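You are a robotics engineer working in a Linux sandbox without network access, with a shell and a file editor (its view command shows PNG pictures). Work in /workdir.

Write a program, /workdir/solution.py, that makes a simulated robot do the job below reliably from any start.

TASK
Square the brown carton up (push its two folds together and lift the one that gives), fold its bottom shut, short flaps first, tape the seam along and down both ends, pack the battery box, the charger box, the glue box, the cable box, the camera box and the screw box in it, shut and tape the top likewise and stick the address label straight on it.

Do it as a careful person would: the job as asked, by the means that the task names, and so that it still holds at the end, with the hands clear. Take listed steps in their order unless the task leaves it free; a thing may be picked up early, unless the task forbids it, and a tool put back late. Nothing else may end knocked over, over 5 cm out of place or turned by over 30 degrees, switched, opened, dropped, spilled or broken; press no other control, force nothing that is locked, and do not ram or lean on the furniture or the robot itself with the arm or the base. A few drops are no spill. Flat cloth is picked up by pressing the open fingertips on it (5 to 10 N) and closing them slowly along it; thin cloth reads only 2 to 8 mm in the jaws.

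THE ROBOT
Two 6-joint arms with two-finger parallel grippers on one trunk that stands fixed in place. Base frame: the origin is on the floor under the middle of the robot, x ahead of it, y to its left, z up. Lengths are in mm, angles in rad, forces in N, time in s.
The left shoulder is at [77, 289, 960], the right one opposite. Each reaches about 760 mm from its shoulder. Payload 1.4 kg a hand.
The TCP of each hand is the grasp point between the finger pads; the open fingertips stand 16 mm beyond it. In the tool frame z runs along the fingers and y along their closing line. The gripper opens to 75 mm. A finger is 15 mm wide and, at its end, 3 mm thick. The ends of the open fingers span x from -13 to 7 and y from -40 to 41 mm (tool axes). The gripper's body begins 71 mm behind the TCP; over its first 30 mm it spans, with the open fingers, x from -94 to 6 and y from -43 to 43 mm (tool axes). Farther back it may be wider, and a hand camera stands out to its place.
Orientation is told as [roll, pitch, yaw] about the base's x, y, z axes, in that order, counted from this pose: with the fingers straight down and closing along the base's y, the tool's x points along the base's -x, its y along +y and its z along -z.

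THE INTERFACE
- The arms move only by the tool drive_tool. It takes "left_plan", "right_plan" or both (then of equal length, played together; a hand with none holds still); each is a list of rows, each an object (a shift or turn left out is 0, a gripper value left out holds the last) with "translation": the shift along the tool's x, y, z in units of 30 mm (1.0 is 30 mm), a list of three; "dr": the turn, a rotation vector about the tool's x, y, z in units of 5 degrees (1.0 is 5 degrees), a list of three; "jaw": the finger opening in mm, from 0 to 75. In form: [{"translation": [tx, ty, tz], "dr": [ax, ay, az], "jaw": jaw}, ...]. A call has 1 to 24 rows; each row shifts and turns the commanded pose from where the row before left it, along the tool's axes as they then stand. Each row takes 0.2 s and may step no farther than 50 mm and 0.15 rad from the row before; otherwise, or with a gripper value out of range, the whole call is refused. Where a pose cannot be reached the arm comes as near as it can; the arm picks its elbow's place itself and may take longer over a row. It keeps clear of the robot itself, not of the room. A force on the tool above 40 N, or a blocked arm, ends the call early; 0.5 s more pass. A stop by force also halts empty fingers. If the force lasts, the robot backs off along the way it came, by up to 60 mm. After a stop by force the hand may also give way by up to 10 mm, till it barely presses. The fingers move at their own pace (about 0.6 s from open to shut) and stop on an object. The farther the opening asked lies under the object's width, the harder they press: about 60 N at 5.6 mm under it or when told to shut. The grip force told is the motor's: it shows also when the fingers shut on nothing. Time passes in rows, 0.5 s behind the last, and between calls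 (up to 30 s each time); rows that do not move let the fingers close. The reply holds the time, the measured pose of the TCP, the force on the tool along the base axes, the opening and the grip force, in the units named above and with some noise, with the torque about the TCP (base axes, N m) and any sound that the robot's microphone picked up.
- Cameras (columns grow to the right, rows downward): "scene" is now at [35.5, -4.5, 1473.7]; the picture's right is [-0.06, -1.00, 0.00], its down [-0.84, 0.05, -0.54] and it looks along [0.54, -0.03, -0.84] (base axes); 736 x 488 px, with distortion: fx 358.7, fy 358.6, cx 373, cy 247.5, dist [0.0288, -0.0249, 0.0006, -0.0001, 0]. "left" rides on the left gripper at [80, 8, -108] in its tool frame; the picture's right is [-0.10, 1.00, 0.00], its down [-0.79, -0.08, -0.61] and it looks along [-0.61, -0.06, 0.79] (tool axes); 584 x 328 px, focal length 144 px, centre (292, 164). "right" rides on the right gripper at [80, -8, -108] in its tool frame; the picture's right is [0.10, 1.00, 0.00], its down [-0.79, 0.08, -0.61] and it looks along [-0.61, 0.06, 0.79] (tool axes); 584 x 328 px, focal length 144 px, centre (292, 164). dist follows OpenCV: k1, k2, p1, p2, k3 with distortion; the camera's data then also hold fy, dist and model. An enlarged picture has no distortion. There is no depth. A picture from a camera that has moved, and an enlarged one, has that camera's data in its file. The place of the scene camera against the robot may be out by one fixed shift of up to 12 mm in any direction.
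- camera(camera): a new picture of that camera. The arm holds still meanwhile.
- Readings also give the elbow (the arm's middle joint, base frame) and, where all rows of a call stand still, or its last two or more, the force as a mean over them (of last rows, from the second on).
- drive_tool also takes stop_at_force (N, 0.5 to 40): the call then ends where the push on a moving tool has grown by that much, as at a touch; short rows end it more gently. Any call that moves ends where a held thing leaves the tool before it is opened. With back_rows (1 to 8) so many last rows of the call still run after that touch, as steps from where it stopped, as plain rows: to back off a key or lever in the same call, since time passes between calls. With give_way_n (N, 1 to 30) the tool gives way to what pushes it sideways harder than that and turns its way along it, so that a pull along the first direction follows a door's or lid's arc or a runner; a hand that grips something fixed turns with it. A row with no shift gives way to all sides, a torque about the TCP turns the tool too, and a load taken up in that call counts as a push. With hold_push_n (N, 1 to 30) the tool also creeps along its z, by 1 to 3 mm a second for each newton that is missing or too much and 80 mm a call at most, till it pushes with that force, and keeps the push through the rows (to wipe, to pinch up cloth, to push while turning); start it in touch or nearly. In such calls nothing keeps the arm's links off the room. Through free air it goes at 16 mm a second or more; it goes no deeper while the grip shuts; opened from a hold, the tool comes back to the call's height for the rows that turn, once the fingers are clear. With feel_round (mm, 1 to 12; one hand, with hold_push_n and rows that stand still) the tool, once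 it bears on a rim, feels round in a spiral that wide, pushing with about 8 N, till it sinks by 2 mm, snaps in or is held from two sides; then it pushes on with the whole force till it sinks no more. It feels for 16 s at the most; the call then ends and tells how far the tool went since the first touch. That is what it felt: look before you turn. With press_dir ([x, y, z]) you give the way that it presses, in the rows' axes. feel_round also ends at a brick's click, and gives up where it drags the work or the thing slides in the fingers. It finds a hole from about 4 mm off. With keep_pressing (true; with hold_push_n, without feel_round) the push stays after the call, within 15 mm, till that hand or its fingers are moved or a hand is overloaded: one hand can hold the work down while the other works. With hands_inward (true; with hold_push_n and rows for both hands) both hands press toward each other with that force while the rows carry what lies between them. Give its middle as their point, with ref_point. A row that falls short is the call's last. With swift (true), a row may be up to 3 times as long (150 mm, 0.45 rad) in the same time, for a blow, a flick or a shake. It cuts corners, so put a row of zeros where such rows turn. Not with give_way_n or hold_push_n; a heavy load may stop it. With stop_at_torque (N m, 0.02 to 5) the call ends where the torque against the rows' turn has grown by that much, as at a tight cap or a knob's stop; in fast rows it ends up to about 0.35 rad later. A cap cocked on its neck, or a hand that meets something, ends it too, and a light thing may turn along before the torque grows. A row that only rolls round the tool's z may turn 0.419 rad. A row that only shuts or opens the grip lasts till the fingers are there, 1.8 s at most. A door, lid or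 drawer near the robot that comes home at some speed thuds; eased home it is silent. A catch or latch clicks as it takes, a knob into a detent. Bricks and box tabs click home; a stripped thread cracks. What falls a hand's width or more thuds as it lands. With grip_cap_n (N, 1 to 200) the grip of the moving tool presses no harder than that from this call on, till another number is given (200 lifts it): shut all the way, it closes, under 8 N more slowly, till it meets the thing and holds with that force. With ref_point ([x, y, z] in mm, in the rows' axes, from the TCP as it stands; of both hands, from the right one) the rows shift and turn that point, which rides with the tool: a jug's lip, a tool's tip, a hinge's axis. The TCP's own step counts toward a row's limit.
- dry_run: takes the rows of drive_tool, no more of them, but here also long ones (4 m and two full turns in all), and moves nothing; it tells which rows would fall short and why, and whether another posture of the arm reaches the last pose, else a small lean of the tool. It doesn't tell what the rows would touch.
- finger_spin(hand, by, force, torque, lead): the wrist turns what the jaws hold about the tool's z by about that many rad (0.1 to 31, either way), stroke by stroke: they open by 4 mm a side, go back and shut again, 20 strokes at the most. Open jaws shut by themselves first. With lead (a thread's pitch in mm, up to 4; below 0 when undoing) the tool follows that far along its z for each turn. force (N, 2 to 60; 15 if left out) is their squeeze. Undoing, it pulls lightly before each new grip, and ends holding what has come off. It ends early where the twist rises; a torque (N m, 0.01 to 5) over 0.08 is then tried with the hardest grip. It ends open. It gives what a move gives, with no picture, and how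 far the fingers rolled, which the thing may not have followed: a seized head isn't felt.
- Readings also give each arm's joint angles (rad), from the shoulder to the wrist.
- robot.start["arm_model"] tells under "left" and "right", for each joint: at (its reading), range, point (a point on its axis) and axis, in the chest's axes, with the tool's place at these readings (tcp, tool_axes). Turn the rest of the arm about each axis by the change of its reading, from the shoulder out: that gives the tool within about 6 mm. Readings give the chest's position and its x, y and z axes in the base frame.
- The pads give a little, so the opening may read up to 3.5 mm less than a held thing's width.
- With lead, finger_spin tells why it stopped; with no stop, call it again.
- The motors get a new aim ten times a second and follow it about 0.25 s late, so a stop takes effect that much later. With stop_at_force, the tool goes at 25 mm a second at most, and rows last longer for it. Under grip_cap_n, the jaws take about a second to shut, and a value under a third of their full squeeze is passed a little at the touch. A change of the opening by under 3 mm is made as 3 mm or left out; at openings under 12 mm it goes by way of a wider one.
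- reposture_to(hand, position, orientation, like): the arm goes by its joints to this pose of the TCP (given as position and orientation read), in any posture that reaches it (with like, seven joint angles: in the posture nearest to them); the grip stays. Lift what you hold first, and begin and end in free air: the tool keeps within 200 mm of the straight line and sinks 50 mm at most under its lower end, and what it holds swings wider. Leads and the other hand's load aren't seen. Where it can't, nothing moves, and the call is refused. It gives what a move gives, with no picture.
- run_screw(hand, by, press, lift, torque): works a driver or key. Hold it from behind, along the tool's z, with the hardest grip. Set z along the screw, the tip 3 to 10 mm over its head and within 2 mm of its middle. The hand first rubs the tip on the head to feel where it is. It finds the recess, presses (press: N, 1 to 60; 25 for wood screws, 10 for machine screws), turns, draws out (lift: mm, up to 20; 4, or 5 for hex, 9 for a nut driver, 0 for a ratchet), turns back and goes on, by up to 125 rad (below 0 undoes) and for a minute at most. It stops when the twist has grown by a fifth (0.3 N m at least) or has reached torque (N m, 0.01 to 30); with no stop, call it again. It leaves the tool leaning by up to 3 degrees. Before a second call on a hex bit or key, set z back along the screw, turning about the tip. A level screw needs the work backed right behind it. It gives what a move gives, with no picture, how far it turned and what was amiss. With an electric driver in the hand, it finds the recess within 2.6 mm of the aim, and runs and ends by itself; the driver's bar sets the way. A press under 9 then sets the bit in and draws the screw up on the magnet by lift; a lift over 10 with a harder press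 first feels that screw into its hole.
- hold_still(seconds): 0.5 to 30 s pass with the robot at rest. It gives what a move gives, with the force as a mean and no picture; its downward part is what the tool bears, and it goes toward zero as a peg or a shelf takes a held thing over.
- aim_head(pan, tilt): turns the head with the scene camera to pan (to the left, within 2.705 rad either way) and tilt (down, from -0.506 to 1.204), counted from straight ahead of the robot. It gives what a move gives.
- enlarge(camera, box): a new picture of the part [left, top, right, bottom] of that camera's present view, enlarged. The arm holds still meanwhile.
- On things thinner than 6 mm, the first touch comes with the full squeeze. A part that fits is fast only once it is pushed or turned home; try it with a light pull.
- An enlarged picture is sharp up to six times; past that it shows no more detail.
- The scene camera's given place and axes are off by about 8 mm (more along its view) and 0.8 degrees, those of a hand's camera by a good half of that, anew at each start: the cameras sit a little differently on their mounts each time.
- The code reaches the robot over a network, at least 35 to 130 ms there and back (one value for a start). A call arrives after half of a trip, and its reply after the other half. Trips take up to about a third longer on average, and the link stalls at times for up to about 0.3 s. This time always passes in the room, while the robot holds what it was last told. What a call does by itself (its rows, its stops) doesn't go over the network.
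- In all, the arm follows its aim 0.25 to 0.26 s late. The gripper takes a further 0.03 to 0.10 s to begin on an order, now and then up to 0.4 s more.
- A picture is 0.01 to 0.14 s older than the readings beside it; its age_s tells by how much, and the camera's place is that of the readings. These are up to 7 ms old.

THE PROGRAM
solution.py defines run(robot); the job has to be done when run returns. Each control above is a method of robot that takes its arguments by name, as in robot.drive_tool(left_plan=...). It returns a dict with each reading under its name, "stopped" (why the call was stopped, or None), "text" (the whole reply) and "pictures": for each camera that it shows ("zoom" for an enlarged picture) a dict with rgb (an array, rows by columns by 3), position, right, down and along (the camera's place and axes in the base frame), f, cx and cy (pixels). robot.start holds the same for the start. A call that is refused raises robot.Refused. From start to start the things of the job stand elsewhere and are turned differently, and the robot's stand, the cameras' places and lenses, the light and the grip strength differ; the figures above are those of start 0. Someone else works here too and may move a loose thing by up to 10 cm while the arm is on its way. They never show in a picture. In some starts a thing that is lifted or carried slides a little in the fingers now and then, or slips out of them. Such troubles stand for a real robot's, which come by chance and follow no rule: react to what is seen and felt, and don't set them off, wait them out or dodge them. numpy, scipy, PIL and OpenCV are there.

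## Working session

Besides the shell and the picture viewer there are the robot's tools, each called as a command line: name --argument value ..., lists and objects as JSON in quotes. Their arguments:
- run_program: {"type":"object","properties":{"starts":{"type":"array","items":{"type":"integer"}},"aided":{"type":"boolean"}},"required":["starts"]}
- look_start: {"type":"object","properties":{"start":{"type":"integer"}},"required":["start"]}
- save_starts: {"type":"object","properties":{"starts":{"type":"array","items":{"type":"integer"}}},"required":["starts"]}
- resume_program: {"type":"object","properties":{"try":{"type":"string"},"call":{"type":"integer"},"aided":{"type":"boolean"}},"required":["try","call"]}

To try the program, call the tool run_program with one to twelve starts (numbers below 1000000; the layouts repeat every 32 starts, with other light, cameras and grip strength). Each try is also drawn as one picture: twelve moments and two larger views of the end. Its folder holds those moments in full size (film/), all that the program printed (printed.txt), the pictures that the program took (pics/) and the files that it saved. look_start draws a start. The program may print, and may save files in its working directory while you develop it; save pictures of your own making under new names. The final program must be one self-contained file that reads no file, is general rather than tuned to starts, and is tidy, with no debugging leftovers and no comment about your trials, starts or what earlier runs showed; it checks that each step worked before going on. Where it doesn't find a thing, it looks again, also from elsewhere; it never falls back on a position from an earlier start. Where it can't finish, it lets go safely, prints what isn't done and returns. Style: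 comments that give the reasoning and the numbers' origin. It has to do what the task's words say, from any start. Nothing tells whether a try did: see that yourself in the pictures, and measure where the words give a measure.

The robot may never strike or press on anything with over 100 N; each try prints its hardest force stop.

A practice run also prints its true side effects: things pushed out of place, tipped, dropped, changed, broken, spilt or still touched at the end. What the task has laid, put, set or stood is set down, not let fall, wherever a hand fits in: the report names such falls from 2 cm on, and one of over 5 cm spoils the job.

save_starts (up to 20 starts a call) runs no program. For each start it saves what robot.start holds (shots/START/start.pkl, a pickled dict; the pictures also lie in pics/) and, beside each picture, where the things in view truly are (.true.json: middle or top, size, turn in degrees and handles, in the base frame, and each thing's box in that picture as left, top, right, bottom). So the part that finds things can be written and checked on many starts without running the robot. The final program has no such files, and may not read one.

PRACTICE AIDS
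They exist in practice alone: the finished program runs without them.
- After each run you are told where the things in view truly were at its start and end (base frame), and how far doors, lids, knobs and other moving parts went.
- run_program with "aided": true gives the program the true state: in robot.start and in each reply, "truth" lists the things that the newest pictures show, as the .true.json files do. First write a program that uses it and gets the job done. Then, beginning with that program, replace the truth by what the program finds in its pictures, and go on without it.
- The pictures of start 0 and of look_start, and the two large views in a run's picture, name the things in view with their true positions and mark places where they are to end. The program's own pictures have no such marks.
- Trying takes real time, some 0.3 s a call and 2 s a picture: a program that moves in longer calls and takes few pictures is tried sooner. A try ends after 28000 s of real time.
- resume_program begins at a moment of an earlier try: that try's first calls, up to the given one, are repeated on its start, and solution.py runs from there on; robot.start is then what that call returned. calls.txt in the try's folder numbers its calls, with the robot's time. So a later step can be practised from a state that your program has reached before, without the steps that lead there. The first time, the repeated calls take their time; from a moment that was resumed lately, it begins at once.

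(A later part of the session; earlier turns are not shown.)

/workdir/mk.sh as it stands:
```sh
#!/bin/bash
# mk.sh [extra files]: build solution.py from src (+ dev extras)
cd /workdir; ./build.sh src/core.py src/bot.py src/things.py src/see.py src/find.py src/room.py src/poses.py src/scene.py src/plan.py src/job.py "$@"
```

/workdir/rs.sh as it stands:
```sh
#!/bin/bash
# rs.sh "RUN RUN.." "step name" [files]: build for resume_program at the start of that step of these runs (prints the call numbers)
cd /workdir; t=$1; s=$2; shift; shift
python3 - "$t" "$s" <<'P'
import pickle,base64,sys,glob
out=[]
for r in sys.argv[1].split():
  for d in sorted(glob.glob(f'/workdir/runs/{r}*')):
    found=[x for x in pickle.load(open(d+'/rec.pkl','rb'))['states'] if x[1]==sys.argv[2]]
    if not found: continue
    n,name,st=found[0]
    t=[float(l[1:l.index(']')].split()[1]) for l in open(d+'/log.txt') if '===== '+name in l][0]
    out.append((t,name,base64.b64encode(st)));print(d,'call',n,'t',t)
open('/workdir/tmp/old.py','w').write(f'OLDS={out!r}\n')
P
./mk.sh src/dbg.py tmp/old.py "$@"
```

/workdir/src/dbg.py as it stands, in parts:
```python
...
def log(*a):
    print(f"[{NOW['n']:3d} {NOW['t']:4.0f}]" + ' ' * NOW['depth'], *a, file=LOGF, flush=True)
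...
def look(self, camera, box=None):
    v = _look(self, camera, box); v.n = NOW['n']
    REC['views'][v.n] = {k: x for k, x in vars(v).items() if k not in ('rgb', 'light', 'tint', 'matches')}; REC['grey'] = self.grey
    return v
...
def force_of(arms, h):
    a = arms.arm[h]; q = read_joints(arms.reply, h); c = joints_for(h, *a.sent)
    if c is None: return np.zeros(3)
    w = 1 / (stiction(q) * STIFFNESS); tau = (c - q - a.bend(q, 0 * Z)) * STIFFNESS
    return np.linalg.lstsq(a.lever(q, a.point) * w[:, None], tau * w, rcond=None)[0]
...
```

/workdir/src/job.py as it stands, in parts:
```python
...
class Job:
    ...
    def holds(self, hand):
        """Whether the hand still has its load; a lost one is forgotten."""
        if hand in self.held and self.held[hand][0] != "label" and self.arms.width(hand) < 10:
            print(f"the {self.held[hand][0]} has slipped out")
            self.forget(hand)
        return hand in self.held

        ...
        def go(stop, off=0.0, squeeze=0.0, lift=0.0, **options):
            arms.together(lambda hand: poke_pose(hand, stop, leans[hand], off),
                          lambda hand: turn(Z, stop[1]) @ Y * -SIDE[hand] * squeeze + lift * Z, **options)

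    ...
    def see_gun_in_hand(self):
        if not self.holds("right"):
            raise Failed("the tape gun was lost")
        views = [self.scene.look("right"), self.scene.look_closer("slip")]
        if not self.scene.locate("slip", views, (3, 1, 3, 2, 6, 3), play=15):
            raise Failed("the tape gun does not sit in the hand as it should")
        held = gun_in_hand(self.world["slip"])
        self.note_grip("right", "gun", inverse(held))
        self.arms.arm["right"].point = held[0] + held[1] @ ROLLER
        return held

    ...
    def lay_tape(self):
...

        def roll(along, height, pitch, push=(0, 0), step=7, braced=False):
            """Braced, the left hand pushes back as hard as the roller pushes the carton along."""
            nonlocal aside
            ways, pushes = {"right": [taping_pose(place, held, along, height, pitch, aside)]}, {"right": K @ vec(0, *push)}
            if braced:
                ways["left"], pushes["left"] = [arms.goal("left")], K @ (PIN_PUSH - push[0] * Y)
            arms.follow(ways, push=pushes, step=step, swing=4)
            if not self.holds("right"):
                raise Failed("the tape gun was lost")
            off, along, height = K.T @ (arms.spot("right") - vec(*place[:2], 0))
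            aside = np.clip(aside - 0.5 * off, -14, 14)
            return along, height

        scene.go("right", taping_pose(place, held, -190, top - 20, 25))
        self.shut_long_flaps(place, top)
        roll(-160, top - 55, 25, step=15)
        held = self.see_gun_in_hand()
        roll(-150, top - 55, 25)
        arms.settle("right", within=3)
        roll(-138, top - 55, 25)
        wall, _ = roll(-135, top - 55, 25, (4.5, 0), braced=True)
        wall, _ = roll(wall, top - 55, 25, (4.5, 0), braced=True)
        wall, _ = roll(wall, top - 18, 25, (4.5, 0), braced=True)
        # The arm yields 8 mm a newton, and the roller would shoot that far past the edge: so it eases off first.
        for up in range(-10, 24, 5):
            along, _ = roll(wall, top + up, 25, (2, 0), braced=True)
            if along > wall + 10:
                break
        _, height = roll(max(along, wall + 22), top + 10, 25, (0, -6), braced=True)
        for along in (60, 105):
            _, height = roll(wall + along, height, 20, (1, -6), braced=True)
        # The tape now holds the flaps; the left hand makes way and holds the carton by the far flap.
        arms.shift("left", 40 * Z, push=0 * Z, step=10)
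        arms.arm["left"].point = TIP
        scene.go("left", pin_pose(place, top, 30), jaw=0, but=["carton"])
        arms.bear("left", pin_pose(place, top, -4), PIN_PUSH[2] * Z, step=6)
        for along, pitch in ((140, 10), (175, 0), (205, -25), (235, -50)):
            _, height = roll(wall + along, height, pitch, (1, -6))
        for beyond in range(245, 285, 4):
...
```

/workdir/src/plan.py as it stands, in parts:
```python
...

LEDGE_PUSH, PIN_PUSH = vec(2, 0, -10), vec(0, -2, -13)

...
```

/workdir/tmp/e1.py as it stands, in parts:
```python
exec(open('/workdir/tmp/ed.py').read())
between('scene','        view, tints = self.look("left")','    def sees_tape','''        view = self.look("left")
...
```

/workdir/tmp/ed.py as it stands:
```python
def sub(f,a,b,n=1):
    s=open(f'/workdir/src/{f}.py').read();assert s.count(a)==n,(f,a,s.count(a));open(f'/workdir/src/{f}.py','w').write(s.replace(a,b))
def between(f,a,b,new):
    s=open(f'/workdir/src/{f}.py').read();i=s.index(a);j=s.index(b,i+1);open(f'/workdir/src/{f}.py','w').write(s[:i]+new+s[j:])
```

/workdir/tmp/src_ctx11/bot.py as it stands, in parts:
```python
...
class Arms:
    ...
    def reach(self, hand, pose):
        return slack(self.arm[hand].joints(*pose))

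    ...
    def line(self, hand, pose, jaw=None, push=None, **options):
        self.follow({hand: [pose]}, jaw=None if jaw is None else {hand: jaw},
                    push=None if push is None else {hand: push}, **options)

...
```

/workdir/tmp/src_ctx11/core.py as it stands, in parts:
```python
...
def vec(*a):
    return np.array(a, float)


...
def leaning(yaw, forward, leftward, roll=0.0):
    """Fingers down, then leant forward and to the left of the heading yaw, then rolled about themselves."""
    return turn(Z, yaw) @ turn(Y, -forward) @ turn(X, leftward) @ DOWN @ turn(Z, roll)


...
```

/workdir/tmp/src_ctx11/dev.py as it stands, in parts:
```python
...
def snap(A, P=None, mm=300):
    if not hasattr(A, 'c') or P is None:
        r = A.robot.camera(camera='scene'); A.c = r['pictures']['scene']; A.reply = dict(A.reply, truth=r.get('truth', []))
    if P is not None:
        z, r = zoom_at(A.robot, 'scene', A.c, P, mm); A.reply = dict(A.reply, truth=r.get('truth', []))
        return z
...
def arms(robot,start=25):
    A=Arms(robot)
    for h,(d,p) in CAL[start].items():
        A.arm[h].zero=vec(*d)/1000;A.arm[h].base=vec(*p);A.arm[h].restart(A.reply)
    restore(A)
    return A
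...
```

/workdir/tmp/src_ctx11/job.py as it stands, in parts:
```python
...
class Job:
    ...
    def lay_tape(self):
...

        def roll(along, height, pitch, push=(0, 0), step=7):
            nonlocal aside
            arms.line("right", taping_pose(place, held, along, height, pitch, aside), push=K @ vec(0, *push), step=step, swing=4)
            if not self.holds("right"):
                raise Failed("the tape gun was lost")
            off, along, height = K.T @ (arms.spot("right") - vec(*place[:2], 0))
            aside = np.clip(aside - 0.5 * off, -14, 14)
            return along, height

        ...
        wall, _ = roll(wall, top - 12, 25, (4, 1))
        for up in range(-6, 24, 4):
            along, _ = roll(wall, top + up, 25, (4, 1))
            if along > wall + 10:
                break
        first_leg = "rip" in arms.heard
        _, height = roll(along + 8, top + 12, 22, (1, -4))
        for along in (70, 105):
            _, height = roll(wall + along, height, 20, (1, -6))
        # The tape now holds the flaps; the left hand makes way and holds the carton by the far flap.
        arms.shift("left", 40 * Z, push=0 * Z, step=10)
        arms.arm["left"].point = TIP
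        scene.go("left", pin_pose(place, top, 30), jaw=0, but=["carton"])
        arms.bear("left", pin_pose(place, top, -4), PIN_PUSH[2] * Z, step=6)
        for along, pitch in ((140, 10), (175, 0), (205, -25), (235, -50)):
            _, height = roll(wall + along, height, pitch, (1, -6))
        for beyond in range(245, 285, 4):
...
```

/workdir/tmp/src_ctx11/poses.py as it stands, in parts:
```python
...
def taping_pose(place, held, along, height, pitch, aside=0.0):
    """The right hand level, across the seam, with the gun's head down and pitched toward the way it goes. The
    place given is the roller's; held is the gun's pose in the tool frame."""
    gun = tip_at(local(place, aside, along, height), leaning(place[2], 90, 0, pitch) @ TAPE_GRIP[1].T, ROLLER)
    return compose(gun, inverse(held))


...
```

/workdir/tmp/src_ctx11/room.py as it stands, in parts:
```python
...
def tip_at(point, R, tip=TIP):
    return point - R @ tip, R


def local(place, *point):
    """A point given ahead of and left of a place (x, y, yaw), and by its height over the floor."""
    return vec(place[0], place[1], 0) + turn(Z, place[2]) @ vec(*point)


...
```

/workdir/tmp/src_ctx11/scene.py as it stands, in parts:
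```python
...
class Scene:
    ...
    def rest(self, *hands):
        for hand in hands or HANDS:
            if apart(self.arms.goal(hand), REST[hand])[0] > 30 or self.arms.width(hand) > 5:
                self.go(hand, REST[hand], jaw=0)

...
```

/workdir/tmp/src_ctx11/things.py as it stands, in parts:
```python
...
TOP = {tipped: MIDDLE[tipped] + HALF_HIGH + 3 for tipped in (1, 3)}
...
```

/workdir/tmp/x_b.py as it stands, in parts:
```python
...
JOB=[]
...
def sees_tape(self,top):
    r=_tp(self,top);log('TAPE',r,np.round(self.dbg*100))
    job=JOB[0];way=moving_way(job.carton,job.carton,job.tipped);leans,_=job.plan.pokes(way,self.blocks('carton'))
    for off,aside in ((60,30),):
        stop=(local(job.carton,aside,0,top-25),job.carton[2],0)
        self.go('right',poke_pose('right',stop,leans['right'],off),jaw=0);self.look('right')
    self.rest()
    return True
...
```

```bash
cd /workdir && for r in 073_start26 074_start0; do echo "--- $r"; grep -n 'roller\|TAPE\|EXC' runs/$r/log.txt | sed -E 's/ lag\[[^]]*\]//g; s/ [lr]:\[[^]]*\]//g; s/ w[0-9]+//g' | cut -c1-200 | awk '/TAPE|EXC/{print;next} {c++; if(c%1==0)print}' | head -75; done
```

```text
--- 073_start26
55:[ 51  488]   m2 P[0 0 0]  | roller [  -7 -151  -52] g25 slide [0 0 0] FR[ 0.2  0.2 -1.2] FL[  0.   -2.8 -11.5]
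56:[ 52  489]   m2 P[0 0 0]  | roller [  -4 -139  -50] g25 slide [0 0 0] FR[ 0.2 -0.2  0.6] FL[  0.   -2.8 -11.5]
57:[ 53  490]   m2 P[-3  3  0] P[  4  -5 -13] LEAD86/0.16  rip | roller [  -7 -126  -51] g27 slide [-1  9  0] FR[ 0.1  3.5 -0.1] FL[  0.1  -2.6 -11. ]
58:[ 54  491]   m2 P[-3  3  0] P[  4  -5 -13] LEAD86/0.16  | roller [  -3 -112  -50] g27 slide [ 0 22  0] FR[-0.1  3.2  0.9] FL[  0.1  -2.6 -11. ]
59:[ 55  493]   m6 P[-3  3  0] P[  4  -5 -13] LEAD86/0.16  rip | roller [  -3 -103  -15] g27 slide [-1 32  0] FR[ 0.3  4.1 -0.3] FL[  0.1  -2.5 -11. ]
60:[ 56  494]   m2 P[-1  2  0] P[  3  -3 -13] LEAD90/0.18  | roller [   4 -104   -4] g24 slide [-1 32  0] FR[-0.6  2.3 -0.4] FL[ 0.1  0.4 -9.5]
61:[ 57  495]   m1 P[-1  2  0] P[  3  -3 -13] LEAD90/0.18  | roller [   0 -102    0] g25 slide [-1 32  0] FR[-3.3  1.3  1.4] FL[ 0.1  0.4 -9.5]
62:[ 58  496]   m1 P[-1  2  0] P[  3  -3 -13] LEAD90/0.18  | roller [ -3 -96   6] g26 slide [-1 32  0] FR[-3.3  0.9  1. ] FL[ 0.1  0.4 -9.5]
63:[ 59  496]   m1 P[-1  2  0] P[  3  -3 -13] LEAD90/0.18  | roller [ -3 -93   9] g26 slide [-1 32  0] FR[-3.3  0.5  1.6] FL[ 0.1  0.4 -9.5]
64:[ 60  497]   m1 P[-1  2  0] P[  3  -3 -13] LEAD90/0.18  | roller [ -6 -83  12] g28 slide [-1 32  0] FR[-2.7 -0.3  2.3] FL[ 0.1  0.4 -9.5]
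65:[ 61  499]   m4 P[ 0  0 -6] P[  1  -2 -13] LEAD89/0.20  rip | roller [ -2 -73  12] g26 slide [-1 32  0] FR[ 0.8 -0.2 -4.5] FL[-0.1  2.  -8.4]
66:[ 62  501]   m8 P[-1  1 -6] P[  2  -2 -13] LEAD89/0.19  rip | roller [  1 -29  12] g22 slide [-1 32  0] FR[-2.2 -0.3 -5.4] FL[-0.1  1.1 -9.1]
67:[ 63  503]   m7 P[-1  1 -6] P[  2  -2 -13] LEAD89/0.19  rip, rip | roller [-4 14 11] g21 slide [-1 32  0] FR[-0.7  0.3 -5.6] FL[-0.1  1.  -9.1]
68:[ 64  504]   m4 P[0 0 0]  | roller [-2 16 12] g22 slide [-1 32  0] FR[-0.8  0.2 -5.6] FL[0.1 2.2 1.9]
69:[ 65  508]   m15 P[0 0 0]  | roller [-3 15 11] g21 slide [-1 32  0] FR[-0.8  0.2 -5.6] FL[ 0.4 -0.3  0.8]
70:[ 66  510]   m6 P[  0   0 -13]  | roller [-3 15 11] g21 slide [-1 32  0] FR[-0.8  0.2 -5.6] FL[ -0.2  -1.6 -10.2]
71:[ 67  511]   m2 P[  0   0 -13]  | roller [-3 15 11] g21 slide [-2 32  0] FR[-0.8  0.2 -5.6] FL[ -0.4  -1.4 -10.6]
72:[ 68  512]   m2 P[  0   0 -13]  | roller [-3 15 11] g21 slide [-2 32  0] FR[-0.8  0.2 -5.6] FL[ -0.6  -1.4 -11.2]
73:[ 69  514]   m10 P[-1  1 -6]  rip | roller [ 0 49 11] g11 slide [-2 32  0] FR[-1.9 -0.2 -5.5] FL[ -0.6  -1.4 -11.2]
74:[ 70  517]   m10 P[-1  1 -6]  rip, rip | roller [-1 81 11] g0 slide [-2 32  0] FR[-2.9 -0.1 -4.2] FL[ -0.6  -1.4 -11.2]
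75:[ 71  521]   m17 P[-1  1 -6]  rip | roller [  0 112  10] g-25 slide [-2 32  0] FR[-0.7  0.5 -4.9] FL[ -0.6  -1.4 -11.2]
76:[ 72  525]   m17 P[-1  1 -6]  rip, rip | roller [ -1 139   9] g-51 slide [-2 32  0] FR[-1.2  1.5 -4.7] FL[ -0.6  -1.4 -11.3]
77:[ 73  526]   m4 P[-1  1 -4]  | roller [ -2 151  10] g-56 slide [-2 32  0] FR[-0.6  0.8 -3.6] FL[ -0.6  -1.4 -11.2]
78:[ 74  527]   m1 P[-1  1 -4]  | roller [  1 168  -4] g-53 slide [-2 32  0] FR[-0.6 -0.  -1.5] FL[ -0.6  -1.4 -11.2]
79:[ 75  529]   m5 P[ 3 -3 -1]  rip | roller [ -5 168 -13] g-59 slide [-2 32  0] FR[-1.4 -2.3  1.4] FL[ -0.6  -1.4 -11.2]
80:[ 76  530]   m3 P[ 3 -3 -1]  | roller [ -1 168 -28] g-60 slide [-2 32  0] FR[ 1.6 -4.8 -1.3] FL[ -0.6  -1.3 -11.2]
81:[ 77  531]   m4 P[ 3 -3 -1]  rip | roller [  0 168 -53] g-60 slide [-2 32  0] FR[ 1.4 -4.7 -1.2] FL[ -0.6  -1.3 -11.2]
82:[ 78  533]   m5 P[0 0 0]  | roller [  2 196 -58] g-45 slide [-2 32  0] FR[ 0.5 -0.6 -1. ] FL[ -0.6  -1.3 -11.2]
83:[ 79  535]   m8 P[0 0 0]  | roller [ -2 212 -57] g-26 slide [-2 32  0] FR[ 0.  -0.1 -0.5] FL[ -0.6  -1.3 -11.2]
84:[ 80  538]   m10 P[0 0 0]  snap | roller [ -4 209  53] g-26 slide [-2 32  0] FR[-2.1  0.4  1.6] FL[ -0.6  -1.3 -11.2]
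85:[ 81  539]   m5 P[0 0 0]  | roller [ -3 209  54] g-26 slide [ 2 34  0] FR[-2.1  0.4  1.6] FL[1.2 0.7 1.6]
86:[ 82  544]  m23 P[0 0 0]  | roller [ -3 210  54] g-26 slide [ 1 35  0] FR[-1.6  0.2  1.2] FL[-1.1  0.6 -3.8]
101:[ 96  576]  TAPE True [18. 16. 15. 15. 14. 14. 13. 12. 12. 15. 14.]
102:[ 96  576]  EXC tape Failed('the right hand cannot reach [ 526. -225.  912.]')
158:[148  651]   m2 P[0 0 0]  | roller [  -8 -150  -57] g25 slide [0 0 0] FR[-2.4 -0.4  0.5] FL[ -0.1  -2.6 -11. ]
159:[149  652]   m1 P[0 0 0]  | roller [ -11 -148  -49] g25 slide [0 0 0] FR[-3.  -0.6  1.5] FL[ -0.1  -2.6 -11. ]
160:[150  653]   m2 P[0 0 0]  | roller [  -8 -144  -49] g24 slide [0 0 0] FR[-0.7 -0.2  1.6] FL[ -0.1  -2.6 -11. ]
161:[151  654]   m2 P[-3  3  0] P[  4  -5 -13] LEAD81/0.14  rip | roller [  -9 -125  -45] g27 slide [-1 10  0] FR[-1.   2.9  0.6] FL[ -0.1  -3.8 -11.4]
162:[152  654]   m2 P[-3  3  0] P[  4  -5 -13] LEAD81/0.14  | roller [  -5 -109  -44] g28 slide [ 0 26  0] FR[-1.   2.6  0.8] FL[ -0.1  -3.8 -11.4]
163:[153  656]   m6 P[-3  3  0] P[  4  -5 -13] LEAD81/0.14  rip | roller [ -7 -98 -11] g27 slide [ 0 37  0] FR[-1.2  3.4  0. ] FL[ -0.1  -3.6 -11.3]
164:[154  658]   m3 P[-1  1  0] P[  3  -3 -13] LEAD85/0.17  | roller [ -2 -98  -1] g25 slide [ 0 37  0] FR[-0.6  2.1  0. ] FL[-0.  -0.6 -9.7]
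165:[155  658]   m1 P[-1  1  0] P[  3  -3 -13] LEAD85/0.17  | roller [ -4 -94   3] g25 slide [ 0 37  0] FR[-1.5  1.7  0.9] FL[-0.  -0.6 -9.7]
166:[156  659]   m1 P[-1  1  0] P[  3  -3 -13] LEAD85/0.17  | roller [ -7 -90   8] g26 slide [ 0 37  0] FR[-1.3  1.3  1.3] FL[-0.  -0.6 -9.7]
167:[157  660]   m1 P[-1  1  0] P[  3  -3 -13] LEAD85/0.17  | roller [ -6 -77  13] g29 slide [ 0 37  0] FR[-1.9  0.2  0.9] FL[-0.  -0.6 -9.7]
168:[158  661]   m4 P[ 0  0 -6] P[  1  -1 -13] LEAD85/0.18  rip | roller [ -5 -71  12] g26 slide [ 0 37  0] FR[ 0.1  0.1 -4.5] FL[-0.1  1.3 -8.4]
169:[159  663]   m8 P[-1  1 -6] P[  2  -2 -13] LEAD85/0.17  rip | roller [ -4 -27  11] g21 slide [ 0 37  0] FR[-1.8 -0.2 -4.9] FL[-0.   0.3 -9. ]
170:[160  665]   m7 P[-1  1 -6] P[  2  -2 -13] LEAD85/0.17  rip, rip | roller [-1 16 11] g20 slide [ 0 37  0] FR[-2.7 -0.4 -3.7] FL[-0.   0.3 -9. ]
171:[161  667]   m4 P[0 0 0]  | roller [-1 16 11] g20 slide [ 0 37  0] FR[-2.7 -0.4 -3.7] FL[0.  2.8 2.6]
172:[162  670]   m15 P[0 0 0]  | roller [-1 20 12] g21 slide [ 0 37  0] FR[-2.7 -0.4 -3.7] FL[ 0.4 -1.2  0.5]
173:[163  672]   m6 P[  0   0 -13] LEAD79/0.17  | roller [-1 19 11] g21 slide [-2 37  0] FR[-2.7 -0.5 -3.8] FL[ -0.6  -2.8 -12.5]
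174:[164  673]   m2 P[  0   0 -13] LEAD81/0.18  | roller [-1 19 11] g21 slide [-2 37  0] FR[-2.8 -0.5 -3.7] FL[ -0.7  -2.9 -13.1]
175:[165  674]   m2 P[  0   0 -13] LEAD81/0.18  | roller [-1 19 11] g21 slide [-2 37  0] FR[-2.8 -0.5 -3.7] FL[ -0.7  -2.9 -13.1]
176:[166  677]   m10 P[-1  1 -6]  rip | roller [-3 52 11] g10 slide [-2 37  0] FR[-3.9 -0.7 -3.6] FL[ -1.   -3.  -13.3]
177:[167  679]   m10 P[-1  1 -6]  rip, rip | roller [-1 87 11] g1 slide [-2 37  0] FR[-4.9 -0.3 -2.1] FL[ -0.9  -3.  -13.4]
178:[168  683]   m17 P[-1  1 -6]  rip | roller [  1 113  10] g-25 slide [-2 37  0] FR[-1.7  0.8 -3.9] FL[ -0.9  -2.9 -13.4]
179:[169  687]   m17 P[-1  1 -6]  rip, rip | roller [ -1 139   9] g-52 slide [-2 37  0] FR[-1.9  2.1 -4.4] FL[ -0.9  -2.9 -13.4]
180:[170  689]   m4 P[-1  1 -4]  | roller [ -1 149  10] g-56 slide [-2 37  0] FR[-2.1  2.4 -2.1] FL[ -0.9  -2.9 -13.4]
181:[171  689]   m1 P[-1  1 -4]  | roller [ -1 156   8] g-56 slide [-2 37  0] FR[-2.3  2.2 -2.6] FL[ -0.9  -2.8 -13.4]
182:[172  690]   m1 P[-1  1 -4]  | roller [  0 166   3] g-54 slide [-2 37  0] FR[-1.9  1.2 -2. ] FL[ -0.9  -2.8 -13.4]
183:[173  691]   m1 P[-1  1 -4]  | roller [ -4 175 -12] g-53 slide [-2 37  0] FR[-2.2  1.3  0.5] FL[ -0.9  -2.8 -13.4]
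184:[174  693]   m6 P[ 3 -3 -1]  | roller [ -7 173 -19] g-60 slide [-2 37  0] FR[-1.7 -1.8  1.7] FL[ -0.9  -2.8 -13.4]
185:[175  694]   m2 P[ 3 -3 -1]  | roller [ -1 173 -28] g-60 slide [-2 37  0] FR[ 0.2 -3.1  0.3] FL[ -0.9  -2.8 -13.4]
186:[176  695]   m4 P[ 3 -3 -1]  | roller [ -2 172 -53] g-60 slide [-2 37  0] FR[ 0.3 -3.2  0.2] FL[ -0.9  -2.8 -13.4]
187:[177  697]   m5 P[0 0 0]  | roller [ -1 200 -54] g-46 slide [-2 37  0] FR[-0.1  0.1 -0.3] FL[ -0.9  -2.8 -13.5]
188:[178  699]   m8 P[0 0 0]  | roller [ -2 218 -57] g-25 slide [-2 37  0] FR[-1.8  0.5  1. ] FL[ -0.9  -2.8 -13.5]
189:[179  701]   m10 P[0 0 0]  | roller [ -3 217  56] g-26 slide [-2 37  0] FR[-3.3  0.6  1.9] FL[ -0.9  -2.8 -13.5]
190:[180  703]   m5 P[0 0 0]  | roller [ -3 217  56] g-26 slide [ 2 42  0] FR[-3.3  0.6  1.9] FL[0.9 0.8 1.3]
191:[181  708]  m22 P[0 0 0]  | roller [ -2 219  55] g-25 slide [ 1 44  0] FR[-2.8  0.5  1.5] FL[-0.8  0.1 -2.5]
206:[195  740]  TAPE True [17. 17. 16. 15. 14. 14. 13. 12. 11. 15. 15.]
207:[195  740]  EXC tape Failed('the right hand cannot reach [ 528. -215.  912.]')
262:[246  813]   m2 P[0 0 0]  | roller [  -8 -149  -55] g25 slide [0 0 0] FR[-2.2 -0.4  0.6] FL[  0.1  -2.7 -11.6]
263:[247  814]   m1 P[0 0 0]  | roller [ -10 -149  -51] g25 slide [0 0 0] FR[-2.9 -0.7  1.3] FL[  0.1  -2.7 -11.6]
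264:[248  815]   m2 P[0 0 0]  | roller [  -7 -145  -50] g24 slide [0 0 0] FR[-0.6 -0.1  1. ] FL[  0.1  -2.7 -11.6]
265:[249  816]   m2 P[-3  3  0] P[  4  -5 -13] LEAD87/0.16  rip | roller [  -8 -130  -47] g26 slide [0 7 0] FR[-1.3  2.9  1.8] FL[  0.2  -3.  -11.3]
266:[250  817]   m2 P[-3  3  0] P[  4  -5 -13] LEAD87/0.16  | roller [  -5 -114  -48] g27 slide [ 0 23  0] FR[-1.3  2.7  1. ] FL[  0.2  -3.  -11.3]
--- 074_start0
55:[ 51  589]   m2 P[0 0 0]  | roller [  -4 -138  -50] g27 slide [0 0 0] FR[-0.2  0.1 -0.5] FL[ -0.   -3.1 -10.8]
56:[ 52  590]   m2 P[0 0 0]  rip | roller [  -2 -132  -51] g26 slide [0 0 0] FR[1.2 0.2 0.1] FL[ -0.   -3.1 -10.8]
57:[ 53  591]   m2 P[-3  3  0] P[  4  -5 -13] LEAD87/0.16  | roller [  -1 -112  -50] g29 slide [ 0 19  0] FR[0.1 3.  0.7] FL[ -0.   -2.8 -10.8]
58:[ 54  592]   m3 P[-3  3  0] P[  4  -5 -13] LEAD87/0.16  | roller [ -1 -99 -51] g28 slide [-1 34  0] FR[0.7 3.  1. ] FL[ -0.   -2.8 -10.8]
59:[ 55  594]   m6 P[-3  3  0] P[  4  -5 -13] LEAD87/0.16  rip | roller [  2 -85 -15] g28 slide [-1 46  0] FR[ 0.8  4.1 -0.3] FL[ -0.   -2.8 -10.8]
60:[ 56  595]   m2 P[-1  1  0] P[  3  -3 -13] LEAD87/0.18  | roller [  5 -85  -5] g26 slide [-1 46  0] FR[ 1.4  2.8 -0.8] FL[ 0.1  0.1 -9.1]
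61:[ 57  596]   m1 P[-1  1  0] P[  3  -3 -13] LEAD87/0.18  | roller [  6 -86  -3] g26 slide [-1 46  0] FR[-0.4  2.1  0. ] FL[ 0.   0.3 -9. ]
62:[ 58  597]   m1 P[-1  1  0] P[  3  -3 -13] LEAD87/0.18  | roller [  4 -80   6] g27 slide [-1 46  0] FR[-1.4  1.4  0.2] FL[ 0.   0.3 -9. ]
63:[ 59  598]   m1 P[-1  1  0] P[  3  -3 -13] LEAD87/0.18  | roller [ -3 -69  11] g29 slide [-1 46  0] FR[-0.6  0.6 -0.1] FL[ 0.   0.3 -9. ]
64:[ 60  599]   m4 P[ 0  0 -6] P[  1  -1 -13] LEAD87/0.19  rip | roller [  2 -60  12] g27 slide [-1 46  0] FR[ 1.9  0.8 -5.7] FL[-0.   1.8 -8. ]
65:[ 61  601]   m8 P[-1  1 -6] P[  2  -2 -13] LEAD87/0.18  rip | roller [  8 -22  11] g21 slide [-1 46  0] FR[ 0.6  1.  -7. ] FL[-0.   0.9 -8.6]
66:[ 62  603]   m7 P[-1  1 -6] P[  2  -2 -13] LEAD87/0.18  rip | roller [ 6 20 13] g21 slide [-1 46  0] FR[ 1.4  1.7 -6.9] FL[-0.   0.8 -8.6]
67:[ 63  605]   m4 P[0 0 0]  | roller [ 7 20 12] g20 slide [-1 46  0] FR[ 1.   1.5 -6.6] FL[-0.2  2.5  2. ]
68:[ 64  608]   m15 P[0 0 0]  | roller [ 4 20 11] g20 slide [-1 46  0] FR[ 1.   1.5 -6.6] FL[ 0.1 -0.3  0.7]
69:[ 65  610]   m6 P[  0   0 -13] LEAD84/0.21  | roller [ 6 22 12] g21 slide [-2 46  0] FR[ 0.7  1.3 -6.4] FL[ -1.   -1.8 -15.3]
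70:[ 66  611]   m2 P[  0   0 -13] LEAD84/0.21  | roller [ 6 22 12] g21 slide [-2 46  0] FR[ 0.7  1.3 -6.4] FL[ -1.   -1.8 -15.3]
71:[ 67  612]   m2 P[  0   0 -13] LEAD84/0.21  | roller [ 6 22 12] g21 slide [-2 46  0] FR[ 0.7  1.3 -6.4] FL[ -1.   -1.8 -15.3]
72:[ 68  615]   m10 P[-1  1 -6]  rip, rip | roller [ 1 61 11] g11 slide [-2 46  0] FR[-0.1  0.6 -6.8] FL[ -1.   -1.8 -15.3]
73:[ 69  618]   m10 P[-1  1 -6]  rip, rip | roller [ 2 97 10] g1 slide [-2 46  0] FR[-0.1  0.5 -6.6] FL[ -1.1  -1.8 -15.3]
74:[ 70  622]   m17 P[-1  1 -6]  rip | roller [  4 125  10] g-24 slide [-2 46  0] FR[-0.8  0.6 -5.2] FL[ -1.   -1.8 -15.3]
75:[ 71  626]   m17 P[-1  1 -6]  rip, rip | roller [  2 154   9] g-49 slide [-2 46  0] FR[-1.2  1.3 -4.6] FL[ -1.   -1.8 -15.3]
76:[ 72  627]   m4 P[-1  1 -4]  | roller [  3 163  10] g-55 slide [-2 46  0] FR[-1.   1.2 -3.2] FL[ -1.   -1.8 -15.3]
77:[ 73  628]   m1 P[-1  1 -4]  | roller [  3 168   9] g-54 slide [-2 46  0] FR[-1.   1.1 -3.4] FL[ -1.   -1.8 -15.3]
78:[ 74  628]   m1 P[-1  1 -4]  | roller [  1 175   8] g-54 slide [-2 46  0] FR[-0.2  0.2 -3.9] FL[ -1.   -1.8 -15.3]
79:[ 75  629]   m1 P[-1  1 -4]  | roller [ -2 187 -15] g-52 slide [-2 46  0] FR[-0.9  0.4  0.1] FL[ -1.   -1.8 -15.3]
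80:[ 76  631]   m6 P[ 3 -3 -1]  | roller [ -5 187 -29] g-58 slide [-2 46  0] FR[ 0.  -3.   1.1] FL[ -1.   -1.7 -15.3]
81:[ 77  632]   m2 P[ 3 -3 -1]  rip | roller [  2 186 -34] g-58 slide [-2 46  0] FR[ 2.3 -5.3 -1.5] FL[ -1.   -1.7 -15.3]
82:[ 78  634]   m4 P[ 3 -3 -1]  rip | roller [  2 185 -56] g-58 slide [-2 46  0] FR[ 1.7 -5.  -1.3] FL[ -1.   -1.7 -15.3]
83:[ 79  635]   m5 P[0 0 0]  | roller [  3 206 -56] g-45 slide [-2 46  0] FR[ 1.  -0.5 -0.8] FL[ -1.   -1.7 -15.3]
84:[ 80  637]   m8 P[0 0 0]  | roller [  3 227 -56] g-25 slide [-2 46  0] FR[ 2.5 -0.5 -2.6] FL[ -1.   -1.7 -15.3]
85:[ 81  640]   m10 P[0 0 0]  snap | roller [  3 227  53] g-25 slide [-2 46  0] FR[-1.9  0.3  1.1] FL[ -1.   -1.7 -15.3]
86:[ 82  642]   m5 P[0 0 0]  | roller [  3 228  54] g-24 slide [ 2 51  0] FR[-1.8  0.2  1. ] FL[0.2 0.5 0.7]
87:[ 83  647]  m23 P[0 0 0]  | roller [  4 228  54] g-24 slide [ 2 51  0] FR[-1.6  0.2  0.8] FL[-0.6  0.4 -1.5]
101:[ 96  677]  TAPE True [18. 16. 15. 15. 14. 12. 10.  9.  8. 11. 13.]
102:[ 96  677]  EXC tape Failed('the right hand cannot reach [ 547. -194.  907.]')
156:[146  752]   m2 P[0 0 0]  | roller [  -5 -139  -51] g26 slide [0 0 0] FR[ 0.5  0.3 -0.3] FL[  0.2  -2.4 -10.8]
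157:[147  753]   m1 P[0 0 0]  | roller [  -4 -140  -50] g26 slide [0 0 0] FR[1.4 0.2 0.2] FL[  0.2  -2.4 -10.8]
158:[148  754]   m2 P[0 0 0]  rip | roller [   2 -133  -51] g26 slide [0 0 0] FR[ 1.6  0.6 -0.3] FL[  0.2  -2.4 -10.8]
159:[149  755]   m2 P[-3  3  0] P[  5  -5 -13] LEAD90/0.16  | roller [   0 -119  -49] g27 slide [ 0 11  0] FR[ 0.8  3.9 -0.4] FL[  0.2  -3.7 -11.6]
160:[150  756]   m2 P[-3  3  0] P[  5  -5 -13] LEAD90/0.16  | roller [   2 -102  -49] g28 slide [-1 27  0] FR[1.1 3.6 0.1] FL[  0.1  -3.7 -11.6]
161:[151  758]   m6 P[-3  3  0] P[  5  -5 -13] LEAD90/0.16  rip | roller [ -1 -84 -16] g28 slide [-1 45  0] FR[1.  3.3 1.1] FL[  0.1  -3.7 -11.6]
162:[152  759]   m3 P[-1  1  0] P[  3  -3 -13] LEAD91/0.18  | roller [  8 -84  -4] g26 slide [-1 45  0] FR[ 1.4  2.7 -0.9] FL[  0.2  -0.9 -10. ]
163:[153  760]   m1 P[-1  1  0] P[  3  -3 -13] LEAD91/0.18  | roller [  7 -79   4] g26 slide [-1 45  0] FR[-0.4  1.6  0.3] FL[ 0.2 -0.4 -9.7]
164:[154  761]   m1 P[-1  1  0] P[  3  -3 -13] LEAD91/0.18  | roller [  3 -77   6] g27 slide [-1 45  0] FR[-1.   1.3  0.6] FL[ 0.2 -0.4 -9.7]
165:[155  762]   m1 P[-1  1  0] P[  3  -3 -13] LEAD91/0.18  | roller [ -2 -63  14] g30 slide [-1 45  0] FR[-0.   0.4  0.2] FL[ 0.2 -0.2 -9.6]
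166:[156  763]   m4 P[ 0  0 -6] P[  1  -1 -13] LEAD90/0.19  rip | roller [  6 -60  10] g25 slide [-1 45  0] FR[ 2.   0.9 -5.7] FL[ 0.3  1.  -8.8]
167:[157  765]   m8 P[-1  1 -6] P[  2  -2 -13] LEAD90/0.18  rip | roller [  8 -21  10] g20 slide [-1 45  0] FR[ 1.2  1.4 -7. ] FL[ 0.3 -0.  -9.5]
168:[158  767]   m7 P[-1  1 -6] P[  2  -2 -13] LEAD90/0.18  rip | roller [ 7 21 11] g20 slide [-1 45  0] FR[ 1.1  1.6 -7. ] FL[ 0.3 -0.1 -9.5]
169:[159  768]   m4 P[0 0 0]  | roller [ 7 21 11] g20 slide [-1 45  0] FR[ 1.1  1.6 -6.9] FL[0.  2.1 1.7]
170:[160  772]   m15 P[0 0 0]  | roller [ 7 24 11] g20 slide [-1 45  0] FR[ 0.1  1.  -6.2] FL[-0.1 -0.8  0.7]
171:[161  774]   m6 P[  0   0 -13] LEAD83/0.20  | roller [ 9 24 11] g20 slide [-3 45  0] FR[ 0.1  1.  -6.1] FL[ -1.   -2.4 -14.9]
172:[162  775]   m2 P[  0   0 -13] LEAD84/0.20  | roller [ 9 24 11] g20 slide [-3 45  0] FR[ 0.1  1.  -6.1] FL[ -1.   -2.5 -14.9]
173:[163  776]   m2 P[  0   0 -13] LEAD84/0.20  | roller [ 9 24 11] g20 slide [-3 45  0] FR[ 0.1  1.  -6.1] FL[ -1.   -2.5 -14.9]
174:[164  778]   m10 P[-1  1 -6]  rip, rip | roller [ 3 64 12] g11 slide [-3 45  0] FR[ 0.5  0.9 -7. ] FL[ -1.   -2.5 -15. ]
175:[165  781]   m10 P[-1  1 -6]  rip, rip | roller [ 3 99 10] g1 slide [-3 45  0] FR[-0.   0.5 -6.3] FL[ -1.   -2.4 -15. ]
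176:[166  785]   m17 P[-1  1 -6]  rip, rip | roller [  5 132  10] g-24 slide [-3 45  0] FR[-0.4  0.5 -5.5] FL[ -1.   -2.4 -15. ]
177:[167  789]   m17 P[-1  1 -6]  rip | roller [  3 160   9] g-49 slide [-3 45  0] FR[-0.   0.5 -5.8] FL[ -0.9  -2.3 -15. ]
178:[168  791]   m4 P[-1  1 -4]  | roller [  0 167   9] g-55 slide [-3 45  0] FR[ 0.2  0.5 -4.1] FL[ -0.9  -2.3 -15. ]
179:[169  791]   m1 P[-1  1 -4]  | roller [  3 170   9] g-55 slide [-3 45  0] FR[-0.1  0.8 -3.9] FL[ -0.9  -2.3 -15. ]
180:[170  792]   m1 P[-1  1 -4]  | roller [  4 188  -3] g-52 slide [-3 45  0] FR[ 0.6 -0.5 -2.3] FL[ -0.9  -2.3 -15. ]
181:[171  794]   m5 P[ 3 -3 -1]  | roller [ -6 187 -14] g-59 slide [-3 45  0] FR[ 0.1 -2.9  1.2] FL[ -0.9  -2.3 -15. ]
182:[172  795]   m4 P[ 3 -3 -1]  | roller [  2 187 -31] g-58 slide [-3 45  0] FR[ 2.6 -5.3 -1.5] FL[ -0.9  -2.2 -15. ]
183:[173  796]   m4 P[ 3 -3 -1]  | roller [  5 188 -57] g-58 slide [-3 45  0] FR[ 2.3 -5.1 -1.4] FL[ -0.9  -2.2 -14.9]
184:[174  798]   m5 P[0 0 0]  | roller [  5 211 -58] g-45 slide [-3 45  0] FR[ 1.4 -0.7 -1.1] FL[ -0.9  -2.2 -14.9]
185:[175  800]   m8 P[0 0 0]  | roller [ 10 230 -54] g-25 slide [-3 45  0] FR[ 1.  -0.3 -1.8] FL[ -0.9  -2.2 -15. ]
186:[176  803]   m10 P[0 0 0]  | roller [  5 233  54] g-25 slide [-3 45  0] FR[-2.5  0.3  1.3] FL[ -0.9  -2.2 -15. ]
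187:[177  805]   m5 P[0 0 0]  | roller [  5 233  55] g-25 slide [ 1 48  0] FR[-2.4  0.3  1.2] FL[0.3 0.4 0.6]
188:[178  810]  m23 P[0 0 0]  | roller [  5 234  55] g-24 slide [ 1 50  0] FR[-2.3  0.2  1.1] FL[-0.5  0.4 -0.7]
203:[192  841]  TAPE True [17. 17. 15. 15. 13. 12. 10.  8.  7. 12. 12.]
204:[192  841]  EXC tape Failed('the right hand cannot reach [ 544. -198.  907.]')
261:[245  919]   m2 P[0 0 0]  | roller [  -6 -137  -53] g26 slide [0 0 0] FR[-0.4  0.  -0.4] FL[  0.1  -3.8 -11.7]
262:[246  920]   m1 P[0 0 0]  | roller [  -8 -136  -53] g27 slide [0 0 0] FR[ 0.1  0.1 -0.2] FL[  0.1  -3.7 -11.7]
263:[247  921]   m1 P[0 0 0]  | roller [  -3 -142  -50] g25 slide [0 0 0] FR[-0.  -0.1  0.3] FL[  0.1  -3.6 -11.6]
264:[248  922]   m2 P[0 0 0]  | roller [   2 -132  -50] g25 slide [0 0 0] FR[0.9 0.1 0.3] FL[  0.1  -3.6 -11.6]
265:[249  923]   m2 P[-3  3  0] P[  4  -5 -13] LEAD92/0.17  rip | roller [   1 -126  -49] g26 slide [0 5 0] FR[ 1.2  4.1 -0.1] FL[ -0.   -3.3 -11.5]
```

```bash
cd /workdir
cat > tmp/t1.py <<'E'
exec(open('tmp/v2.py').read())
np.set_printoptions(precision=2, suppress=True, linewidth=200)
for place in (vec(430,-105,44),vec(450,-75,41),vec(450,-135,47),vec(400,-135,47),vec(420,-90,44)):
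  for top in TOP.values():
    out=[]
    for fw in (25,40,55,70):
      for inw in (30,42,55):
        for aside in (0,-40):
          pose=tip_at(local(place,aside,-165,top+10),leaning(place[2],fw,inw))
          out.append(reach('right',*pose))
    print(place,top,np.array(out))
E
python3 tmp/t1.py
```

```text
[ 430. -105.   44.] 930.0 [-0.95 -0.95 -0.85 -0.87 -1.   -0.82 -0.76 -0.04 -0.68 -0.7  -0.66 -0.7   0.3   0.24 -0.51 -0.53 -0.54 -0.58  0.27  0.27 -0.34 -0.37 -0.44 -0.49]
[ 430. -105.   44.] 846.5 [-0.95 -0.05 -0.85 -0.87 -1.   -0.82  0.19  0.3  -0.68 -0.7  -0.66 -0.7   0.49  0.48 -0.51 -0.2  -0.54 -0.58  0.27  0.27 -0.28 -0.31 -0.44 -0.49]
[450. -75.  41.] 930.0 [-1.   -0.94 -1.   -0.83 -1.   -0.76 -0.77  0.12 -0.66 -0.67 -0.6  -0.64  0.42  0.48 -0.48 -0.3  -0.48 -0.51  0.31  0.29 -0.04 -0.17 -0.36 -0.41]
[450. -75.  41.] 846.5 [-0.94 -0.07 -1.   -0.83 -1.   -0.76  0.22  0.44 -0.66 -0.67 -0.6  -0.64  0.51  0.49 -0.15  0.07 -0.48 -0.51  0.31  0.29  0.22  0.1  -0.36 -0.41]
[ 450. -135.   47.] 930.0 [-1.   -0.97 -1.   -0.91 -1.   -1.   -0.77 -0.77 -1.   -0.74 -1.   -0.76 -0.56 -0.36 -0.54 -0.57 -0.6  -0.65  0.04 -0.12 -0.38 -0.42 -0.51 -0.56]
[ 450. -135.   47.] 846.5 [-1.   -0.97 -1.   -0.91 -1.   -1.   -0.77 -0.77 -1.   -0.74 -1.   -0.76  0.    0.14 -0.54 -0.57 -0.6  -0.65  0.27  0.16 -0.38 -0.42 -0.51 -0.56]
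[ 400. -135.   47.] 930.0 [-0.96 -0.98 -0.88 -0.91 -0.84 -0.88 -0.21 -0.13 -0.72 -0.75 -0.72 -0.77  0.1   0.02 -0.55 -0.59 -0.61 -0.66  0.22 -0.01 -0.39 -0.45 -0.53 -0.59]
[ 400. -135.   47.] 846.5 [-0.96 -0.02 -0.88 -0.91 -0.84 -0.88  0.19  0.19 -0.72 -0.75 -0.72 -0.77  0.39  0.3  -0.55 -0.35 -0.61 -0.66  0.27  0.25 -0.39 -0.45 -0.53 -0.59]
[420. -90.  44.] 930.0 [-0.94 -0.95 -0.84 -0.86 -0.77 -0.8  -0.03  0.08 -0.67 -0.69 -0.64 -0.68  0.41  0.34 -0.5  -0.38 -0.52 -0.56  0.28  0.27 -0.33 -0.36 -0.42 -0.47]
[420. -90.  44.] 846.5 [-0.94  0.08 -0.84 -0.86 -0.77 -0.8   0.35  0.38 -0.67 -0.21 -0.64 -0.68  0.49  0.49 -0.06 -0.04 -0.52 -0.56  0.28  0.27 -0.03 -0.14 -0.42 -0.47]
```

```bash
cd /workdir && cat > tmp/t1.py <<'E'
exec(open('tmp/v2.py').read())
np.set_printoptions(precision=2, suppress=True, linewidth=200)
res=[]
for a,b,up,yaw,fw,inw in itertools.product((-30,-60),(-190,-220),(0,30),(0,15,30),(50,65),(0,15)):
    m=min(reach('right',*tip_at(local(place,a,b,top+up),leaning(place[2]+yaw,fw,inw))) for place in (vec(430,-105,44),vec(450,-75,41),vec(450,-135,47),vec(400,-135,47),vec(400,-60,44)) for top in TOP.values())
    res.append((round(m,2),a,b,up,yaw,fw,inw))
for r in sorted(res)[::-1][:24]: print(r)
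E
python3 tmp/t1.py
```

```text
(0.84, -30, -190, 0, 0, 50, 0)
(0.8, -60, -190, 30, 0, 50, 0)
(0.8, -60, -190, 0, 0, 50, 0)
(0.77, -30, -190, 30, 0, 50, 0)
(0.77, -60, -220, 0, 0, 50, 0)
(0.69, -30, -220, 0, 0, 50, 0)
(0.67, -60, -220, 30, 0, 50, 0)
(0.61, -30, -190, 30, 0, 65, 0)
(0.61, -30, -190, 0, 0, 65, 0)
(0.59, -30, -220, 30, 0, 65, 0)
(0.59, -30, -220, 30, 0, 50, 0)
(0.59, -30, -220, 0, 0, 65, 0)
(0.58, -60, -190, 0, 15, 50, 0)
(0.56, -60, -190, 30, 0, 65, 0)
(0.56, -60, -190, 0, 0, 65, 0)
(0.55, -30, -190, 0, 15, 50, 0)
(0.54, -60, -220, 30, 0, 65, 0)
(0.54, -60, -220, 0, 0, 65, 0)
(0.46, -60, -190, 30, 15, 50, 0)
(0.44, -30, -190, 30, 15, 65, 0)
(0.44, -30, -190, 0, 15, 65, 0)
(0.43, -30, -190, 30, 15, 50, 0)
(0.43, -30, -220, 30, 15, 65, 0)
(0.43, -30, -220, 0, 15, 65, 0)
```

```bash
cd /workdir && cat > tmp/t1.py <<'E'
exec(open('tmp/v2.py').read())
res=[]
for a,b,up,fw in itertools.product((20,40,60),(-200,-220),(0,),(50,60,70)):
    m=min(reach('right',*tip_at(local(place,a,b,top+up),leaning(place[2],fw,0))) for place in (vec(430,-105,44),vec(450,-75,41),vec(450,-135,47),vec(400,-135,47),vec(400,-60,44)) for top in TOP.values())
    res.append((round(m,2),a,b,up,fw))
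print(sorted(res)[::-1])
E
python3 tmp/t1.py
cat > tmp/e.py <<'E'
exec(open('tmp/ed.py').read())
between('job','''        roll(-138, top - 55, 25)
''','''        for along in (60, 105):''','''        wall, _ = roll(-135, top - 55, 25, (4.5, 0), step=4)
        wall, _ = roll(-135, top - 18, 25, (4.5, 0))
        # The arm yields 8 mm a newton, and the roller would shoot that far past the edge: so it eases off first.
        for up in range(-10, 24, 5):
            along, _ = roll(wall, top + up, 25, (2, 0))
            if along > wall + 10:
                break
        _, height = roll(max(along, wall + 22), top + 10, 25, (0, -6))
''')
between('job','''        def roll(along, height, pitch''','''            if not self.holds("right"):''','''        def roll(along, height, pitch, push=(0, 0), step=7):
            nonlocal aside
            arms.line("right", taping_pose(place, held, along, height, pitch, aside), push=K @ vec(0, *push), step=step, swing=4)
''')
sub('job','20, (1, -6), braced=True)','20, (1, -6))')
sub('plan','vec(0, -2, -13)','vec(0, -4, -13)')
E
python3 tmp/e.py
python3 - <<'E'
s=open('/workdir/tmp/x_b.py').read()
i=s.index("    job=JOB[0];way");j=s.index("    self.rest()")
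s=s[:i]+"    c=JOB[0].carton;self.go('right',tip_at(local(c,30,-210,top),leaning(c[2],60,0)),jaw=0);self.look('right')\n"+s[j:]
open('/workdir/tmp/x_b.py','w').write(s)
E
./rs.sh "072" "tape the bottom" tmp/x_b.py
cat > tmp/tl.sh <<'E'
#!/bin/bash
# tl.sh RUN from to : compact roller lines
grep 'roller\|TAPE\|EXC' /workdir/runs/$1*/log.txt | sed -E 's/ lag\[[^]]*\]//g; s/ [lr]:\[[^]]*\]//g; s/ w[0-9]+//g; s/ P\[[^]]*\]//g; s/  +/ /g; s/\| roller//' | cut -c1-170 | sed -n "$2"
E
chmod +x tmp/tl.sh
```

```text
[(0.77, 40, -200, 0, 60), (0.75, 20, -200, 0, 60), (0.74, 60, -200, 0, 60), (0.73, 20, -220, 0, 60), (0.7, 40, -220, 0, 60), (0.69, 60, -200, 0, 70), (0.67, 60, -220, 0, 70), (0.66, 40, -200, 0, 70), (0.65, 20, -200, 0, 50), (0.63, 40, -220, 0, 70), (0.62, 60, -220, 0, 60), (0.62, 20, -200, 0, 70), (0.6, 20, -220, 0, 70), (0.56, 40, -200, 0, 50), (0.52, 20, -220, 0, 50), (0.47, 60, -200, 0, 50), (0.42, 40, -220, 0, 50), (0.32, 60, -220, 0, 50)]
/workdir/runs/072_start0 call 280 t 513.0
/workdir/runs/072_start19 call 283 t 515.0
/workdir/runs/072_start25 call 274 t 496.0
/workdir/runs/072_start26 call 218 t 414.0
```

resume_program --try "runs/072_start26" --call 218 --aided true

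```text
start 26: the program ran to its end; ended at 583 s after 98 calls; force stops 0; side effects: none; picture: runs/075_start26/film.png
truly, at the start (base frame, mm): brown carton middle [390.0, -155.0, 742.0], turned -90.0 degrees; battery box middle [256.0, 39.0, 749.0], turned 30.0 degrees; brown carton inside top [345.0, -155.0, 828.0], turned -90.0 degrees; charger box middle [313.0, 295.0, 757.0], turned 63.0 degrees; glue box middle [221.0, 191.0, 753.0], turned -89.0 degrees; cable box middle [287.0, 148.0, 752.0], turned 101.0 degrees; camera box middle [505.0, 207.0, 751.0], turned 126.0 degrees; screw box middle [414.0, 137.0, 750.0], turned -177.0 degrees; address label middle [565.0, 100.0, 815.0], turned -90.0 degrees; brown carton left bottom flap middle [300.0, -120.0, 749.0], turned to 0.0 degrees (shut 90.0, open 0.0); brown carton front bottom flap middle [296.0, -155.0, 742.0], turned to 0.0 degrees (shut 90.0, open 0.0); brown carton left wall middle [390.0, -120.0, 749.0], turned to 2.0 degrees (shut 90.0, open 0.0); brown carton left top flap middle [480.0, -120.0, 749.0], turned to 0.0 degrees (shut 90.0, open 0.0); brown carton front top flap middle [484.0, -155.0, 742.0], turned to 0.0 degrees (shut 90.0, open 0.0); brown carton back bottom flap middle [296.0, -325.0, 752.0], turned to 0.0 degrees (shut 90.0, open 0.0); brown carton back wall middle [390.0, -325.0, 752.0], turned to 178.0 degrees (shut 90.0, open 0.0)
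truly, at the end (base frame, mm): brown carton middle [330.0, -161.0, 876.0], turned -49.0 degrees; battery box middle [247.0, 371.0, 749.0], turned -89.0 degrees; brown carton inside top [395.0, -104.0, 921.0], turned -49.0 degrees; charger box middle [313.0, 295.0, 757.0], turned 63.0 degrees; glue box middle [221.0, 191.0, 753.0], turned -89.0 degrees; cable box middle [287.0, 148.0, 752.0], turned 101.0 degrees; camera box middle [505.0, 207.0, 751.0], turned 126.0 degrees; screw box middle [414.0, 137.0, 750.0], turned -177.0 degrees; address label middle [565.0, 100.0, 815.0], turned -90.0 degrees; red tape gun middle [407.0, -675.0, 769.0], turned 5.0 degrees
truly, parts that move: brown carton left bottom flap turns from 90 (shut) to 0 (open) degrees: 0 at the start, 0 to 94.4 on the way, 94.3 at the end; brown carton front bottom flap turns from 90 (shut) to 0 (open) degrees: 0 at the start, 0 to 90.3 on the way, 90.2 at the end; brown carton left wall turns from 90 (shut) to 0 (open) degrees: 2 at the start, 2 to 90.1 on the way, 89.3 at the end; brown carton left top flap turns from 90 (shut) to 0 (open) degrees: 0 at the start, 0 to 0 on the way, 0 at the end; brown carton front top flap turns from 90 (shut) to 0 (open) degrees: 0 at the start, 0 to 1.2 on the way, 1.2 at the end; brown carton back bottom flap turns from 90 (shut) to 0 (open) degrees: 0 at the start, 0 to 90.3 on the way, 90.3 at the end; brown carton back wall turns from 90 (shut) to 0 (open) degrees: 178 at the start, 89.9 to 178 on the way, 90.7 at the end; brown carton right wall turns from 90 (shut) to 0 (open) degrees: 90.1 at the start, 89 to 90.1 on the way, 89.3 at the end
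Not done: tape the bottom; stand it upright; pack the battery box; pack the charger box; pack the glue box; pack the cable box; pack the camera box; pack the screw box; fold the top flaps; tape the top; stick the label on
```

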